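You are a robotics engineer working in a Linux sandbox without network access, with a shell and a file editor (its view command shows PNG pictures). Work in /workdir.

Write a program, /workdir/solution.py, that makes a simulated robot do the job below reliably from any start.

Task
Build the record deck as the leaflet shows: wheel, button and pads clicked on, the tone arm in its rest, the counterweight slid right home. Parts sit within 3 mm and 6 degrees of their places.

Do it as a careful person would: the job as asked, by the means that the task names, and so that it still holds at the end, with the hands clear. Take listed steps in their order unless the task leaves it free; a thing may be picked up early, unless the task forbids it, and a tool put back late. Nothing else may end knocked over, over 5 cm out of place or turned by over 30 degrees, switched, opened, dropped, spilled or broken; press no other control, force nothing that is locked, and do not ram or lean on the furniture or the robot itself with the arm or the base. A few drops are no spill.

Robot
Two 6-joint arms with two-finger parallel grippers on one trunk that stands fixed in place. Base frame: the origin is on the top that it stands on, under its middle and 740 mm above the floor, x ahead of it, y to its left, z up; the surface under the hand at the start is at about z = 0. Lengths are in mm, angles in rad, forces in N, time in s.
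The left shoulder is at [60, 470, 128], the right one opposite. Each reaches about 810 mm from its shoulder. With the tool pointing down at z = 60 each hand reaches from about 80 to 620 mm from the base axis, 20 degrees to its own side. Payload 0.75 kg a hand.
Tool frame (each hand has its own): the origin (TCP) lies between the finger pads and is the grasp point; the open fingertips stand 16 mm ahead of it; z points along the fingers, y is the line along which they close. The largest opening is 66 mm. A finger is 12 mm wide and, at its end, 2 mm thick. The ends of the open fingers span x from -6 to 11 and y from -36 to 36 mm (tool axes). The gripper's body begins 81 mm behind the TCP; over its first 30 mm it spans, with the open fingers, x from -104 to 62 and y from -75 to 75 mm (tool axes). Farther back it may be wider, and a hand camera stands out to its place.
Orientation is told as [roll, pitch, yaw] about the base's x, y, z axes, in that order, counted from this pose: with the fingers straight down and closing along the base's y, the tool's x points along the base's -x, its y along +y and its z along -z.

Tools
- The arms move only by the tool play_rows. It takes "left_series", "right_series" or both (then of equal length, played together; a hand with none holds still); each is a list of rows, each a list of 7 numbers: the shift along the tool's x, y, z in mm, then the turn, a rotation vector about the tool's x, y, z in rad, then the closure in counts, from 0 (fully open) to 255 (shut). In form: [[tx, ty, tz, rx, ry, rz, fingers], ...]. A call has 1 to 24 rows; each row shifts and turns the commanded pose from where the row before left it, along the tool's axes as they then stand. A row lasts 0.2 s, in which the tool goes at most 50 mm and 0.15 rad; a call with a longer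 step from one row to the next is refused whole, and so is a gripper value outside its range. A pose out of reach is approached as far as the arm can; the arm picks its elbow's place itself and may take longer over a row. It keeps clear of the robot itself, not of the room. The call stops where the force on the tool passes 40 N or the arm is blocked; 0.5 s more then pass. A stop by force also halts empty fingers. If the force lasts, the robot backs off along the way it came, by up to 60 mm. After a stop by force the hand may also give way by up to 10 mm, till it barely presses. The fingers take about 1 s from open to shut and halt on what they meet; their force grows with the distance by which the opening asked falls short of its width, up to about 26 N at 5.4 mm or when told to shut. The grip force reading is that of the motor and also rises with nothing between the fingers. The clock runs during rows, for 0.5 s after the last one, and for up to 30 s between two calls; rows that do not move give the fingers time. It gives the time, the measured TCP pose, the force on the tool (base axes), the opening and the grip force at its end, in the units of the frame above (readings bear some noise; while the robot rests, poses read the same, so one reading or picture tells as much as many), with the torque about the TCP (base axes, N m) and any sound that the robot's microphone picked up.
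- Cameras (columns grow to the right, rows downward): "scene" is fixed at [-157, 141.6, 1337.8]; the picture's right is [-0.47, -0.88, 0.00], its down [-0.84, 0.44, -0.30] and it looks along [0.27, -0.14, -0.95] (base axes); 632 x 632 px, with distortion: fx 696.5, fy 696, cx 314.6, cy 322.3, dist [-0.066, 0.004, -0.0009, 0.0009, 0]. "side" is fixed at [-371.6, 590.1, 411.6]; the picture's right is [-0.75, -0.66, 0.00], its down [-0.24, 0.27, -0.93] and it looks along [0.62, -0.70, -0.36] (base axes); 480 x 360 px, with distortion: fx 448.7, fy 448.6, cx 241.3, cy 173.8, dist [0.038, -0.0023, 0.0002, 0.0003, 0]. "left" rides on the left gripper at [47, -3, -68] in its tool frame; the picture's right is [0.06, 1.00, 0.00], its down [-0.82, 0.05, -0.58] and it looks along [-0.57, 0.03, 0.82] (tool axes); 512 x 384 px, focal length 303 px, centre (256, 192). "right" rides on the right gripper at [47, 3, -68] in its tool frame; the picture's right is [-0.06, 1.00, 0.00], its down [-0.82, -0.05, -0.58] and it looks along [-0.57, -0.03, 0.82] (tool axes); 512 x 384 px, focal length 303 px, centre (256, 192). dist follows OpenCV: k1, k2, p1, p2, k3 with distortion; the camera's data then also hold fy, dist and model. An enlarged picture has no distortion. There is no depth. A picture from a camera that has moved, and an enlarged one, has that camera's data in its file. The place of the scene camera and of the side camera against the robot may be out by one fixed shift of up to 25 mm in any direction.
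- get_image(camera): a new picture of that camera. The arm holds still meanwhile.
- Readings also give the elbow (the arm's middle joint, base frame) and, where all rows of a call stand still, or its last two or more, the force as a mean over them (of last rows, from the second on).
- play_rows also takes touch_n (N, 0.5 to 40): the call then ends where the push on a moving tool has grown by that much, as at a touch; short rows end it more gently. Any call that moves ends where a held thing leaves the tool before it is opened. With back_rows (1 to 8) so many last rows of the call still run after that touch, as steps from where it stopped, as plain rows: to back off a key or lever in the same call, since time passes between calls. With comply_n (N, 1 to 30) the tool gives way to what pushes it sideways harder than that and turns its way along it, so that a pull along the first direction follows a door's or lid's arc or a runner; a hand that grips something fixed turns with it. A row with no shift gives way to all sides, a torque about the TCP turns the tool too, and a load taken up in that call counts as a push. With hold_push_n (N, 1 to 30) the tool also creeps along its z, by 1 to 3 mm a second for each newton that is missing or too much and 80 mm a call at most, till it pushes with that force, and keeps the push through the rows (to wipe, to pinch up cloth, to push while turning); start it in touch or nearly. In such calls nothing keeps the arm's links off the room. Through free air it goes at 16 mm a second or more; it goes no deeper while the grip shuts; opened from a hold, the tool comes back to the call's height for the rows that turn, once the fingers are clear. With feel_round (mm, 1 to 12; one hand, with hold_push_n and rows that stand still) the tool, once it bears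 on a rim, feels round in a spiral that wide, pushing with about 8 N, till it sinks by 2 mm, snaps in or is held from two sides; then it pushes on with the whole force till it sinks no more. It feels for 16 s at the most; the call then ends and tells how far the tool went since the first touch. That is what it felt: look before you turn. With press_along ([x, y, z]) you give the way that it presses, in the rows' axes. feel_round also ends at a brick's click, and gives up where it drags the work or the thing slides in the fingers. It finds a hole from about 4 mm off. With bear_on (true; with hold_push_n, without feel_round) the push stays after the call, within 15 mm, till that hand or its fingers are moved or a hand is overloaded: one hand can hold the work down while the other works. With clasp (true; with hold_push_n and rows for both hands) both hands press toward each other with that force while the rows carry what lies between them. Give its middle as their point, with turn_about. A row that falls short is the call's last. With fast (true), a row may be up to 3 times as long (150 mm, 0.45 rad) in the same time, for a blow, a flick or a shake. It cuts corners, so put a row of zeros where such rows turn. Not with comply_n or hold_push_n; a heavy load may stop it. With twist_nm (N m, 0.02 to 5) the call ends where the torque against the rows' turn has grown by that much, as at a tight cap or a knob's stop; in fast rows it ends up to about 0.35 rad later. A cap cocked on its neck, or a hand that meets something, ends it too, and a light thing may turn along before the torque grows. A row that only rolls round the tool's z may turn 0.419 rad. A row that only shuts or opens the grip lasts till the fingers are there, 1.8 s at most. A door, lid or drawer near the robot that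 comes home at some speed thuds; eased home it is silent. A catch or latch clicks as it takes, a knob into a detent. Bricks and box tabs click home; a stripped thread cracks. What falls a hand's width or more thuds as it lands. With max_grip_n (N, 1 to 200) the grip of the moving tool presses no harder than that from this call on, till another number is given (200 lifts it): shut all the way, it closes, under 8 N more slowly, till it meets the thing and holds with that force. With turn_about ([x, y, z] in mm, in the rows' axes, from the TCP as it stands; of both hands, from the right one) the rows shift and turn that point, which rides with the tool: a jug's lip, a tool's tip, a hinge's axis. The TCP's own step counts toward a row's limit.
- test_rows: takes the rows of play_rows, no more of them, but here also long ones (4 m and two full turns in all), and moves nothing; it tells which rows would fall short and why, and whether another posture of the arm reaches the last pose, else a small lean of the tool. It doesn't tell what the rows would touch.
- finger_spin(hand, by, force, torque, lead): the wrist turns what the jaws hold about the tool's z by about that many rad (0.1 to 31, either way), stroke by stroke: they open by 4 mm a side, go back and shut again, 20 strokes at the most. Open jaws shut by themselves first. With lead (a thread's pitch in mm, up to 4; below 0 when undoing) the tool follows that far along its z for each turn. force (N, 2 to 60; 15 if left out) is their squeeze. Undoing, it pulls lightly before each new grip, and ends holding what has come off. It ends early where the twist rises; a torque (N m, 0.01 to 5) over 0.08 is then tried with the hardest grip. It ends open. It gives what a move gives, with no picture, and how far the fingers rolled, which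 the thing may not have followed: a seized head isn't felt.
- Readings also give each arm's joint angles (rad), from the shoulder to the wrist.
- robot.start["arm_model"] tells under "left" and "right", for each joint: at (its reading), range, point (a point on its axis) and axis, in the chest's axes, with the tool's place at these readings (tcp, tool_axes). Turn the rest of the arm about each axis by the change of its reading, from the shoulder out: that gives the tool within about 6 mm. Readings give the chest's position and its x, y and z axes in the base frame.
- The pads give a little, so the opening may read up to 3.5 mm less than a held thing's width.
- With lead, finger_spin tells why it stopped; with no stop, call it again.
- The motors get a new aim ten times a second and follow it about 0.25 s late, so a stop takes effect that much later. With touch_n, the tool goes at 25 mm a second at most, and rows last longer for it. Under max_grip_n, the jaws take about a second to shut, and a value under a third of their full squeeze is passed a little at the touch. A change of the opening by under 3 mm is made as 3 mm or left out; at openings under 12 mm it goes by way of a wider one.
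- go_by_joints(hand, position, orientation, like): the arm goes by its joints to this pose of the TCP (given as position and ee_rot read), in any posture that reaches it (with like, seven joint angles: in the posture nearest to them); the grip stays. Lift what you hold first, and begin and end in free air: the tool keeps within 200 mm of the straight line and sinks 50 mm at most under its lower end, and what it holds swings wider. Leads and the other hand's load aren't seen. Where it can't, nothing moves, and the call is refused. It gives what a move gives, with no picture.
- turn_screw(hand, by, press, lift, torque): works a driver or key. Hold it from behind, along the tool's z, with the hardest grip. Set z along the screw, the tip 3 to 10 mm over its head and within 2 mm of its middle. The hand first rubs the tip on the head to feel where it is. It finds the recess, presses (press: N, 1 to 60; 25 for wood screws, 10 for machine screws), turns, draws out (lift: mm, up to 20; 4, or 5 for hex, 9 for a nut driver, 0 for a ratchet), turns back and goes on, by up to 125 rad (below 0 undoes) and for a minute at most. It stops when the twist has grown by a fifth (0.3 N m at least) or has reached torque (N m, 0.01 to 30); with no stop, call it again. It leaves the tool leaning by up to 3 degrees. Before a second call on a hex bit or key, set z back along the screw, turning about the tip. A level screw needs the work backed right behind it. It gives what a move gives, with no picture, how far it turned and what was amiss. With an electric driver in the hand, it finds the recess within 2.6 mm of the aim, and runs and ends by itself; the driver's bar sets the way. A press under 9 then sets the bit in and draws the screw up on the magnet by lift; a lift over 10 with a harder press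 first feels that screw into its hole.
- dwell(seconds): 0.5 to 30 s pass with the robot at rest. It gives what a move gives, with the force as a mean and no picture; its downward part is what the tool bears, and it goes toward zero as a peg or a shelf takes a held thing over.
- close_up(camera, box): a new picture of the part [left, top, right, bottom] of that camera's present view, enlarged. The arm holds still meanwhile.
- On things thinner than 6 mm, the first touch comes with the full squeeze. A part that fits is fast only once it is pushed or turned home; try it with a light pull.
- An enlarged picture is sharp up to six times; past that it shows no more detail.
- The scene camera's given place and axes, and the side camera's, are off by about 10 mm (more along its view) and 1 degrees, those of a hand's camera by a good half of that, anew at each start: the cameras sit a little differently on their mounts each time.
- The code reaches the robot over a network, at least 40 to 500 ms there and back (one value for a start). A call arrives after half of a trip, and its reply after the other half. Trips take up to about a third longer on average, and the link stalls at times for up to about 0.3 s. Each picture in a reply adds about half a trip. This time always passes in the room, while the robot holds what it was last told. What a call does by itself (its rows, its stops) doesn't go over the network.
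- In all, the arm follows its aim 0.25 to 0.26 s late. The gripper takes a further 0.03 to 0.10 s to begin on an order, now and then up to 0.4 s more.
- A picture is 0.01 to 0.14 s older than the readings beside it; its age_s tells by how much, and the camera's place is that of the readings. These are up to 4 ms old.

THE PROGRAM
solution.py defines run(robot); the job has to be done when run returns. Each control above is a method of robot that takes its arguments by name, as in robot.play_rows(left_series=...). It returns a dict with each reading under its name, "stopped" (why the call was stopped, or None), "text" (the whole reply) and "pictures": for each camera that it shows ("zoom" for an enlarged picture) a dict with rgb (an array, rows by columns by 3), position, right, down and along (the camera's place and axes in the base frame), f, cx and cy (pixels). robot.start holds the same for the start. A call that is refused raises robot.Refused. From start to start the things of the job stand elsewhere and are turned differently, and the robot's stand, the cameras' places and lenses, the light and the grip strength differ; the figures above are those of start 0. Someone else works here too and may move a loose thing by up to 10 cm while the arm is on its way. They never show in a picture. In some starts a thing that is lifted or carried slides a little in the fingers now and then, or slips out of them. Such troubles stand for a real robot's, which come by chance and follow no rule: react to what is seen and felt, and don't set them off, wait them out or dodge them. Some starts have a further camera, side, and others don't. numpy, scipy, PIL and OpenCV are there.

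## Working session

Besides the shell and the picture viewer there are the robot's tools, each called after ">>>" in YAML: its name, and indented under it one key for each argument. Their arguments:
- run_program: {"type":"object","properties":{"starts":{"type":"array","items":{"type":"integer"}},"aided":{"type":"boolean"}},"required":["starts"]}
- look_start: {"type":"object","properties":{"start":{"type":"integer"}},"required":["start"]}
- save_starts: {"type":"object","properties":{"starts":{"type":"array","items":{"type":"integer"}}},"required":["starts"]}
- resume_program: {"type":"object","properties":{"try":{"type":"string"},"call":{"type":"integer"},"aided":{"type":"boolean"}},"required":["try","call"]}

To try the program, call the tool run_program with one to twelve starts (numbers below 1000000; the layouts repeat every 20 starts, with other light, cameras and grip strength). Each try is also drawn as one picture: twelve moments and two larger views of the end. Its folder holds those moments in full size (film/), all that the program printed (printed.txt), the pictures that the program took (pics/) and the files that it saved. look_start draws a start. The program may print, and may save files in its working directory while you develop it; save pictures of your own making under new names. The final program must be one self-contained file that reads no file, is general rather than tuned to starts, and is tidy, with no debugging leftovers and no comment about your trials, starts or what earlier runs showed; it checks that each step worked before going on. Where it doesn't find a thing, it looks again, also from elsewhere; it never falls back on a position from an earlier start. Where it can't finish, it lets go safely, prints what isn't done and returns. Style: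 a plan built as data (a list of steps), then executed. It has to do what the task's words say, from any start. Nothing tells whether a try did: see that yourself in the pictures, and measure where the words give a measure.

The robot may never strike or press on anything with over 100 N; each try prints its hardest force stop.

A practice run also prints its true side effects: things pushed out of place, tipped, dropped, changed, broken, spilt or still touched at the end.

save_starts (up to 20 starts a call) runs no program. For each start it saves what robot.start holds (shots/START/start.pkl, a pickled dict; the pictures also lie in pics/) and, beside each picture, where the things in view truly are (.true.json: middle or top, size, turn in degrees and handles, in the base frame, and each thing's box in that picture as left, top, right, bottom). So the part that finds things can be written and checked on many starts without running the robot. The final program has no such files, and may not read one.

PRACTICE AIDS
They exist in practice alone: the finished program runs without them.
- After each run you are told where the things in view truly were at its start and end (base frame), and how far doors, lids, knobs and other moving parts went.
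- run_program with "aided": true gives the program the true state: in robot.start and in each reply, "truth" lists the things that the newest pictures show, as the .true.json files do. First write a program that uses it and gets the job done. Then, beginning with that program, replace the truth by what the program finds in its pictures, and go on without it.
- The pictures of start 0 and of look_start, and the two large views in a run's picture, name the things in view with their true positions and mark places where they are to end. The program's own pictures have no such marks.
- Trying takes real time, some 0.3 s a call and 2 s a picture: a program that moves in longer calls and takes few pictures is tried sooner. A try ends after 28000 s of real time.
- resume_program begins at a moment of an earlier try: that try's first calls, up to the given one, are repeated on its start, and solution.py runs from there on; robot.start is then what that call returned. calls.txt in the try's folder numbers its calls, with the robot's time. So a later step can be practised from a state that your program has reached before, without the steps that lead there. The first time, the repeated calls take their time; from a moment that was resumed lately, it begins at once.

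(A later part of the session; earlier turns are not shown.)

```bash
cd /workdir && wc -l src/*.py && cat build.sh && cat dev/trace.py && cat dev/cfg.json
```

```text
    10 src/00_head.py
    78 src/10_geometry.py
   152 src/20_shapes.py
   247 src/30_views.py
    85 src/40_kinematics.py
   113 src/50_parts.py
   111 src/55_bench.py
   321 src/60_hand.py
    80 src/65_calibration.py
   199 src/70_grasps.py
   214 src/72_search.py
    23 src/75_plan.py
    93 src/80_shop.py
   141 src/82_survey.py
   341 src/85_work.py
  2208 total
#!/bin/bash
# usage: build.sh [extra files...]  -> solution.py
cd /workdir
python3 - "$@" <<'PY'
import glob,sys
parts=[open(f).read().rstrip('\n') for f in sorted(glob.glob('src/*.py'))+sys.argv[1:]]
open('solution.py','w').write('\n\n\n'.join(parts)+'\n')
PY
python3 -m py_compile solution.py && wc -l solution.py
# dev only: logging, snapshots, checkpoints
import pickle, time, os, sys, traceback, json
np.set_printoptions(precision=1,suppress=True,linewidth=200)
U6=np.array([1,1,1,DEG,DEG,DEG])
_LOG=open('log.txt','w',buffering=1); _D=[0]; _R=[None]; _FITS=[]; _N=[0]
CFG=json.load(open('/workdir/dev/cfg.json'))
def say(*a): _LOG.write(' '*_D[0]+' '.join(str(x) for x in a)+'\n')
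def fmt(v): return '('+' '.join('%.1f'%x for x in v)+')'
class Spy:
    def __init__(s,robot): s.r=robot; s.start=robot.start; s.Refused=robot.Refused; s.n=0; s.log=[]; s.truth={}; s.clock=0; _R[0]=s
    def __getattr__(s,name):
        f=getattr(s.r,name)
        def call(**kw):
            r=f(**kw); s.n+=1; s.clock=r.get('clock',s.clock)
            s.log.append((name,kw,{k:v for k,v in r.items() if k not in('pictures',)}))
            extra=' '.join(l for l in r['text'].split('\n') if not l.startswith(('left_','right_','chest','clock','left joints','right joints','truth','stops so far'))).strip()
            if extra and name not in('get_image','close_up'): say('#',s.n,name,'|',extra[:300])
            return r
        return call
_fit=fit
def fit(shape,T,views,*a,**k):
    r=_fit(shape,T,views,*a,**k); _FITS.append((shape,T,views,r)); return r
def snap(v,items,tag,hidden=None):
    im=np.clip(255*(v.rgb[:,:,::-1]/255)**.75,0,255).astype(np.uint8).copy()
    for shape,T in items:
        for p in seen_edges(shape,T,v,.5)[2]: x,y=np.round(p).astype(int); im[y,x]=(255,0,255)
    _N[0]+=1; n='v%03d_%s'%(_N[0],tag.replace(' ','')); cv2.putText(im,n,(4,14),0,.5,(0,255,255),1); cv2.imwrite(n+'.jpg',im)
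    if CFG.get('pkl'): pickle.dump((tag,v.rgb.astype(np.uint8),v.f,v.centre,v.camera,v.covered,[T for _,T in items],getattr(v,'tool',None)),open(n+'.pkl','wb'))
def traced(cls,name,post=None,shot=False):
    f=getattr(cls,name)
    def g(self,*a,**k):
        n0=len(_FITS); r=None; err=''
        _D[0]+=1
        try: r=f(self,*a,**k); return r
        except Setback as e: err='!! '+str(e)[:80]; raise
        finally:
            _D[0]-=1; extra=''
            if shot and len(_FITS)>n0:
                k_=[i for i,x in enumerate(_FITS[n0:]) if x[3] is r]; sh,T0,vs,(T,s,ev,_)=_FITS[n0+k_[0]] if k_ else max(_FITS[n0:],key=lambda x:x[3][2]); extra='s%.2f%s d%s'%(s,' h%d'%k_[0] if k_ else '',fmt(difference(T,_FITS[n0][1])/U6))
                tag=getattr(getattr(self,'part',None) or a[0],'name','')
                for v in vs: snap(v,[(sh,T)],tag+'_'+name)
                extra+=' v%d'%_N[0]; del _FITS[n0:]
            try: p=post(self,r,*a,**k) if post else ''
            except Exception as e: p='(post %s)'%e
            say(name,'#%d'%_R[0].n,extra,p,err)
    setattr(cls,name,g)
def _end(h,goal): return fmt(apply(inv(goal),h.held[:3,3]))+' rot'+fmt(turn_of(inv(goal)@h.held)/DEG)
def _F(h): return 'F'+fmt(h.reply[h.name+'_ft_force'])
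traced(Shop,'confirm',shot=True); traced(Shop,'refit',lambda s,r,t,*a:'rot'+fmt(turn_of(t.T)/DEG),shot=True)
traced(Fitter,'inspect',lambda s,r,h,**k:'open %.1f'%h.opening,shot=True)
traced(Fitter,'standing_out',lambda s,r,h:str(r if r is None else round(r,1)),shot=True)
traced(Fitter,'take',lambda s,r,c:'%s cost %.1f lean %.0f w%.0f op%.0f short%d tool%s'%(c.hand.name,c.cost,angle_between(c.grasp.tool[:3,2],-Z)/DEG,c.grasp.width,c.take.opening,c.leave.short,fmt(c.grasp.tool[:3,3])))
traced(Fitter,'set_down'); traced(Fitter,'press'); traced(Fitter,'press_braced'); traced(Fitter,'approach',lambda s,r,t,*a:'%s cost %.1f q%s'%(t.hand.name,t.cost,fmt(t.take.q/DEG))); traced(Fitter,'squeeze'); traced(Shop,'face')
traced(Fitter,'slip_on',lambda s,r,h,g:'%s %s %s'%(r,_path(h,h.load_pose,s.mouth@g),_F(h)))
_E=[]; _ease=Hand.ease
def _ease2(s,change,loose,rows=6,bend=0.):
    try: _ease(s,change,loose,rows,bend)
    finally: _E.append((s.tool,float(norm(np.linalg.pinv(s.levers(s.tool[:3,3])[:3].T)@(bend*STIFFNESS)))*1e3))
Hand.ease=_ease2
def _path(s,rider,goal):
    o=' '.join(fmt(apply(inv(goal),(T@rider)[:3,3]))+('%.0f'%F if F else '') for T,F in _E); del _E[:]; return o
traced(Hand,'settle',lambda s,r,rider,g,*a:_path(s,rider,g))
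traced(Hand,'drive',lambda s,r,rider,g,*a:_path(s,rider,g)+' '+_F(s))
_wo=Calibration.work_out
def _wo2(s): r=_wo(s); say('cal',s.solve(),[h.name for h in r]); del _FITS[:]; return r
Calibration.work_out=_wo2
_let=Fitter.let_go
def _let_go(s,h,o):
    if h.load: say('let go at',_end(h,s.seat),_F(h))
    _let(s,h,o)
_drive=Hand.drive
def _drive2(s,*a):
    r=_drive(s,*a)
    if CFG.get('drivepic'): snap(s.look(),[],'driven')
    return r
Hand.drive=_drive2
Fitter.let_go=_let_go
def checkpoint(shop,tag):
    st=dict(things={k:t.T for k,t in shop.bench.items()},seated=shop.bench.seated,hands=[{k:getattr(h,k) for k in('flaws','told_mount','aim','closure','trim')} for h in shop.hands],call=_R[0].n+CFG.get('base',0))
    pickle.dump(st,open('ck_%s.pkl'%tag.replace(' ',''),'wb')); say('== CHECKPOINT',tag,'call',st['call'],'clock',_R[0].clock)
def _pp(parts,known,views):
    t0=time.process_time(); r=_pp0(parts,known,views); del _FITS[:]
    say('place_parts',len(views),'views; missing',[p.name for p in r],'%.0fs'%(time.process_time()-t0),' '.join(p.name+fmt(p.corners.mean(0)) for p in parts if p not in r)); return r
_pp0=place_parts; place_parts=_pp
def run(robot):
    robot=Spy(robot); t0=time.time()
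    try: experiment(robot)
    except Exception: say(traceback.format_exc()); print('FAILED',traceback.format_exc()[-300:])
    pickle.dump(robot.log,open('calls.pkl','wb')); say('calls',robot.n,'real',time.time()-t0,'cpu',time.process_time())
{"pkl":1,"attempts":2,"drivepic":1,"skip":["wheel","button","rest","pillar","tone arm","weight"]}
```

```bash
cd /workdir && cat src/00_head.py src/10_geometry.py src/50_parts.py src/55_bench.py
```

```text
import collections
import contextlib
import functools
import itertools
import math
import re

import cv2
import numpy as np
from scipy.spatial.transform import Rotation
# ---------------------------------------------------------------- geometry

X, Y, Z = np.eye(3)
DEG = math.pi / 180


def unit(v):
    v = np.asarray(v, float)
    return v / (np.linalg.norm(v, axis=-1, keepdims=True) + 1e-12)


def norm(v):
    return float(np.linalg.norm(v))


def turn(vector):
    """The rotation matrix of a rotation vector."""
    return cv2.Rodrigues(np.asarray(vector, float))[0]


def turn_of(rotation):
    return Rotation.from_matrix(rotation[:3, :3]).as_rotvec()


def angle_between(a, b):
    return math.acos(float(np.clip(unit(a) @ unit(b), -1, 1)))


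def swing(a, b):
    """The shortest rotation that takes direction a to direction b."""
    axis = np.cross(a, b)
    if norm(axis) < 1e-9:
        axis = np.cross(a, X if abs(unit(a)[0]) < 0.9 else Y)
    return turn(unit(axis) * angle_between(a, b))


def ramp(values, low, high):
    return np.clip((values - low) / (high - low), 0, 1)


def wrap(angle, period=2 * math.pi):
    return (angle + period / 2) % period - period / 2


def pose(position=(0, 0, 0), rotation=None):
    T = np.eye(4)
    T[:3, 3] = position
    if rotation is not None:
        T[:3, :3] = rotation
    return T


def inv(T):
    return pose(-T[:3, :3].T @ T[:3, 3], T[:3, :3].T)


def apply(T, points):
    return np.asarray(points, float) @ T[:3, :3].T + T[:3, 3]


def shifted(T, shift):
    return pose(T[:3, 3] + shift, T[:3, :3])


def nudged(T, step, about=None):
    """T shifted by step[:3] and turned by step[3:] about a point, all in the outer frame."""
    about = T[:3, 3] if about is None else about
    R = turn(step[3:])
    return pose(about + step[:3] + R @ (T[:3, 3] - about), R @ T[:3, :3])


def difference(A, B):
    """The step that nudges B onto A."""
    return np.r_[A[:3, 3] - B[:3, 3], turn_of(A[:3, :3] @ B[:3, :3].T)]


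def heading(T):
    return math.atan2(T[1, 0], T[0, 0])
# ---------------------------------------------------------------- the kit and the gripper

RED, BRASS, BLACK, GREY, CREAM, STEEL = range(6)


def turned(*sections, start=0.0, low=0.0, high=0.0, **more):
    """A stack of cylinders, each given as (radius, top z), with chamfers at its low and high end."""
    profile = []
    for radius, top in sections:
        profile += [(radius, start), (radius, top)]
        start = top
    if low:
        r, z = profile[0]
        profile[:1] = [(r - low, z), (r, z + low)]
    if high:
        r, z = profile[-1]
        profile[-1:] = [(r, z - high), (r - high, z)]
    return Lathe(profile, **more)


def ring(radius, x, y):
    return Lathe([(radius, 0)] * 2, place=pose((x, y, 0)))


def pad_shape(width):
    """A rubber pad, squashed to a width."""
    return Shape(turned((11, 12.1), high=1.5, rims=[(3.2, 0)], place=np.diag([1, min(1, width / 22), 1, 1]), paint=RED))


BEARING_AT, PILLAR_AT, REST_AT = (0, 35), (45, -95), (-35, -95)
WHEEL_AT, BUTTON_AT = (71.6, 106.7), (-79.15, -56)
DECK_HEIGHT = 38.0
THIRDS = [pose(rotation=turn(Z * k * 120 * DEG)) for k in range(3)]

PLINTH = Shape(block((-100, -135, -22), (100, 135, 0)),
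               ring(8.5, *BEARING_AT), ring(6.1, *PILLAR_AT), ring(5.14, *REST_AT),
               *[turned((9, 2.6), (3, 14), high=1.2, place=pose((*at, 0))) for at in (WHEEL_AT, BUTTON_AT)])
BEARING = Shape(turned((7.9, 22), (12, 31), low=0.8, rims=[(5.35, 31), (4.2, 29.8), (4.2, 0)], bore=4.1, paint=BRASS))
SPINDLE = Shape(turned((4, 31), (10, 39), (3.5, 73), low=0.8, high=1.7, paint=STEEL))
WHEEL = Shape(turned((7, 16), rims=[(3.2, 0)], paint=BRASS), turned((11.5, 30), start=16, high=0.8, paint=BLACK))
BUTTON = Shape(turned((13, 17), high=1.5, rims=[(3.2, 0)], paint=CREAM))
PLATTER = Shape(turned((88, 13.8), rims=[(76.7, 0), (76.7, 13.8)], bore=76.65, paint=STEEL),
                turned((17, 14), rims=[(3.6, 14)], bore=3.55, paint=STEEL),
                *[block((14, -7.5, 0), (77.5, 7.5, 13.8), place=third, paint=STEEL) for third in THIRDS],
                *[turned((3, 21), start=13.8, high=1, place=third @ pose((56, 0, 0))) for third in THIRDS])
PAD = pad_shape(22)
REST = Shape(turned((5, 21), (8, 56), low=0.8, paint=GREY), block((-4, -8.5, 56), (4, 8.5, 63.6), paint=GREY),
             block((-4, -8.5, 63.6), (4, -5, 72), paint=GREY), block((-4, 5, 63.6), (4, 8.5, 72), paint=GREY))
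PILLAR = Shape(turned((5.9, 22), (12, 28), (9, 60), low=1, paint=BLACK), turned((3, 72), start=60, high=1.5))
TONE_ARM = Shape(turned((11, 20), high=1.5, paint=STEEL),
                 turned((4, 34), start=9, place=pose((0, 0, 8), swing(Z, X)), paint=STEEL),
                 turned((3.5, 116), start=9, place=pose((0, 0, 8), swing(Z, -X)), paint=STEEL),
                 block((-142, -7.8, 8), (-114.2, 7.8, 12), paint=BLACK), block((-140, -5, -3), (-122, 5, 8)))
WEIGHT = Shape(turned((11.4, 12), rims=[(5.2, 0), (4.2, 1), (5.2, 12), (4.2, 11)], bore=4.1, paint=BRASS))

BOARD = block((-140, -110, 0), (140, 110, 8))
LEFT_BOARD = Shape(BOARD, turned((15, 20), start=8, place=pose((40, 0, 0))))
RIGHT_BOARD = Shape(BOARD, *[turned((r, top), start=8, rims=[(r - 5.3, top)], bore=r - 5.4, place=pose((x, 75, 0)))
                             for x, r, top in ((-100, 14, 18), (-35, 10, 24), (30, 12, 22), (95, 11, 22))],
                    turned((8, 22), start=8, place=pose((60, -65, 0))), block((-25, -75, 8), (-15, -55, 26)),
                    *[block((-25, y, 26), (-15, y + 5, 33)) for y in (-75, -60)],
                    *[block((63, y - 2, 8), (87, y + 2, 11)) for y in (17, -7)])
TABLE = Shape(block((-100, -545, -1), (780, 545, 0)))
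POST = Shape(turned((52, 15), (34, 600)))
ARM_BASE = Shape(turned((105, 25), (78, 175)))


class Ramp(Prism):
    """A prism that rises along x; its pieces are slices, so that a relief shows the slope."""

    def pieces(self):
        front, back = self.corners[[0, 1, 4, 5]], self.corners[[2, 3, 6, 7]]
        cuts = np.linspace(front, back, 33)
        return (np.vstack(pair) for pair in zip(cuts, cuts[1:]))


LEAFLET = Shape(Ramp([(x, y, z + lift) for lift in (-3, 0) for x, z in ((-97, 5), (87, 265)) for y in (-210, 210)]),
                block((-97, -210, 0), (97, 210, 2)))


class FingerEnd(Prism):
    """The last stretch of a finger, whose upper border is no edge."""

    def outline(self, eye, step):
        points, tangents = super().outline(eye, step)
        real = points[:, 2] > self.corners[0, 2] + 0.1
        return points[real], tangents[real]


def finger_pair(kind, opening, upper, lower):
    """Two mirrored prisms between sections given as (z, inner x from, to, inner y, outer x from, to, outer y)."""
    return [kind([(x, side * (opening / 2 + y), z) for z, x0, x1, inner, u0, u1, outer in (upper, lower)
                  for x, y in ((x0, inner), (u0, outer), (x1, inner), (u1, outer))]) for side in (-1, 1)]


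FINGER_TIP = (14.8, -1.5, 8.9, 0, -1.5, 8.9, 0.5)
FINGER_WAIST = (-8, -10.5, 16, 2.6, -9, 13.6, 10.3)
FINGER_ROOT = (-52, -29, 30, 6, -25, 26, 28)


def finger_ends(opening):
    return Shape(*finger_pair(FingerEnd, opening, FINGER_WAIST, FINGER_TIP))


@functools.lru_cache(64)
def fingers(opening):
    return Shape(*finger_pair(Prism, opening, FINGER_WAIST, FINGER_TIP),
                 *finger_pair(Prism, opening, FINGER_ROOT, FINGER_WAIST))


PALM_BOXES = np.array([[(-29, -75, -100), (29, 75, -56)], [(-104, -22, -138), (-25, 22, -92)],
                       [(25, -12, -93), (65, 12, -68)], [(-28, -35, -215), (28, 35, -100)]])
PALM = Shape(*[block(low, high) for low, high in PALM_BOXES])
# ---------------------------------------------------------------- what stands on the bench

class Thing:
    def __init__(self, name, shape, T):
        self.name, self.shape, self.T = name, shape, T

    @property
    def corners(self):
        return apply(self.T, self.shape.corners)


def around(points, margin):
    return (np.reshape(points, (-1, 1, 3)) + margin * np.vstack([np.eye(3), -np.eye(3)])).reshape(-1, 3)


def hidden_by(things):
    """A test of which points these things hide from an eye."""
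    def hidden(points, eye):
        found = np.zeros(len(points), bool)
        rays = unit(eye - points)
        for thing in things:
            corners = thing.corners
            middle, radius = corners.mean(axis=0), norm(np.ptp(corners, axis=0)) / 2
            ahead = ((middle - points) * rays).sum(axis=1)
            near = (np.linalg.norm(np.cross(middle - points, rays), axis=1) < radius) & (ahead > -radius) & ~found
            if near.any():
                starts = points + rays * np.maximum(ahead - radius, 0)[:, None]
                found[near] = thing.shape.hides(apply(inv(thing.T), starts[near]), apply(inv(thing.T), eye),
                                                max(1, radius / 45))
        return found
    return hidden


class Relief:
    """How high things stand over each square millimetre of the table, widened by some margins."""

    CORNER, SIZE = np.array([-150, -750]), np.array([950, 1500])
    MARGINS = (2, 4, 7, 11, 18)

    def __init__(self, things):
        pieces = [apply(t.T, corners) for t in things for solid in t.shape.solids for corners in solid.pieces()]
        height = np.zeros(self.SIZE[::-1], np.uint16)
        for corners in sorted(pieces, key=lambda c: c[:, 2].max()):
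            hull = cv2.convexHull(np.round(corners[:, :2] - self.CORNER).astype(np.int32))
            cv2.fillConvexPoly(height, hull, max(0, round(corners[:, 2].max())))
        self.maps = {m: cv2.dilate(height, cv2.getStructuringElement(cv2.MORPH_ELLIPSE, (2 * m + 1, 2 * m + 1)))
                     for m in self.MARGINS}

    def floor(self):
        """The height of what is broad enough to lie on."""
        return cv2.erode(cv2.morphologyEx(self.maps[2], cv2.MORPH_OPEN, np.ones((41, 41))), np.ones((9, 9)))

    def under(self, points, margin):
        x, y = np.clip(np.round(points[:, :2] - self.CORNER).astype(int), 0, self.SIZE - 1).T
        return (self.maps[margin] if margin else self.floor)[y, x].astype(float)

    def gap(self, points, margin):
        """The least height of some points over what lies within a margin of them."""
        return float((points[:, 2] - self.under(points, margin)).min())

    def room(self, points, gap=1.0):
        """The widest margin that the points keep."""
        kept = 0
        for margin in self.MARGINS:
            if self.gap(points, margin) < gap:
                break
            kept = margin
        return kept


class Bench(dict):
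    """The things on the table by their names, and the steps by which some are seated on others."""

    def __init__(self):
        super().__init__()
        self.seated = {}

    def add(self, name, shape, T):
        self[name] = Thing(name, shape, T)

    def others(self, *things):
        return [thing for thing in self.values() if thing not in things]

    def relief(self, *without, beside=()):
        return Relief([*self.others(*without), *beside])

    def home(self, name):
        """Where a seated thing belongs."""
        return self[self.seated[name].onto].T @ self.seated[name].seat

    def place(self, name, T):
        """Notes where a thing is; what is seated on it goes along."""
        change, self[name].T = T @ inv(self[name].T), T
        for step in self.seated.values():
            if step.onto == name:
                self.place(step.part, change @ self[step.part].T)


@functools.lru_cache(None)
def gripper_points(opening):
    ends, roots = fingers(opening).solids[:2], fingers(opening).solids[2:]
    palm = [points + 3 * normals for points, normals in (solid.skin(12) for solid in PALM.solids)]
    return np.vstack([s.skin(3.5)[0] for s in ends] + [s.skin(9)[0] for s in roots] + palm)


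def link_points(hand, q):
    """Points round the forearm and the wrist."""
    places = chain(hand, q)[0]
    line = np.vstack([np.linspace(places[2], places[4], 12), np.linspace(places[4], places[5], 5)[:2]])
    return (line[:, None] + 36 * np.array([X, -X, Y, -Y, -Z])).reshape(-1, 3)
```

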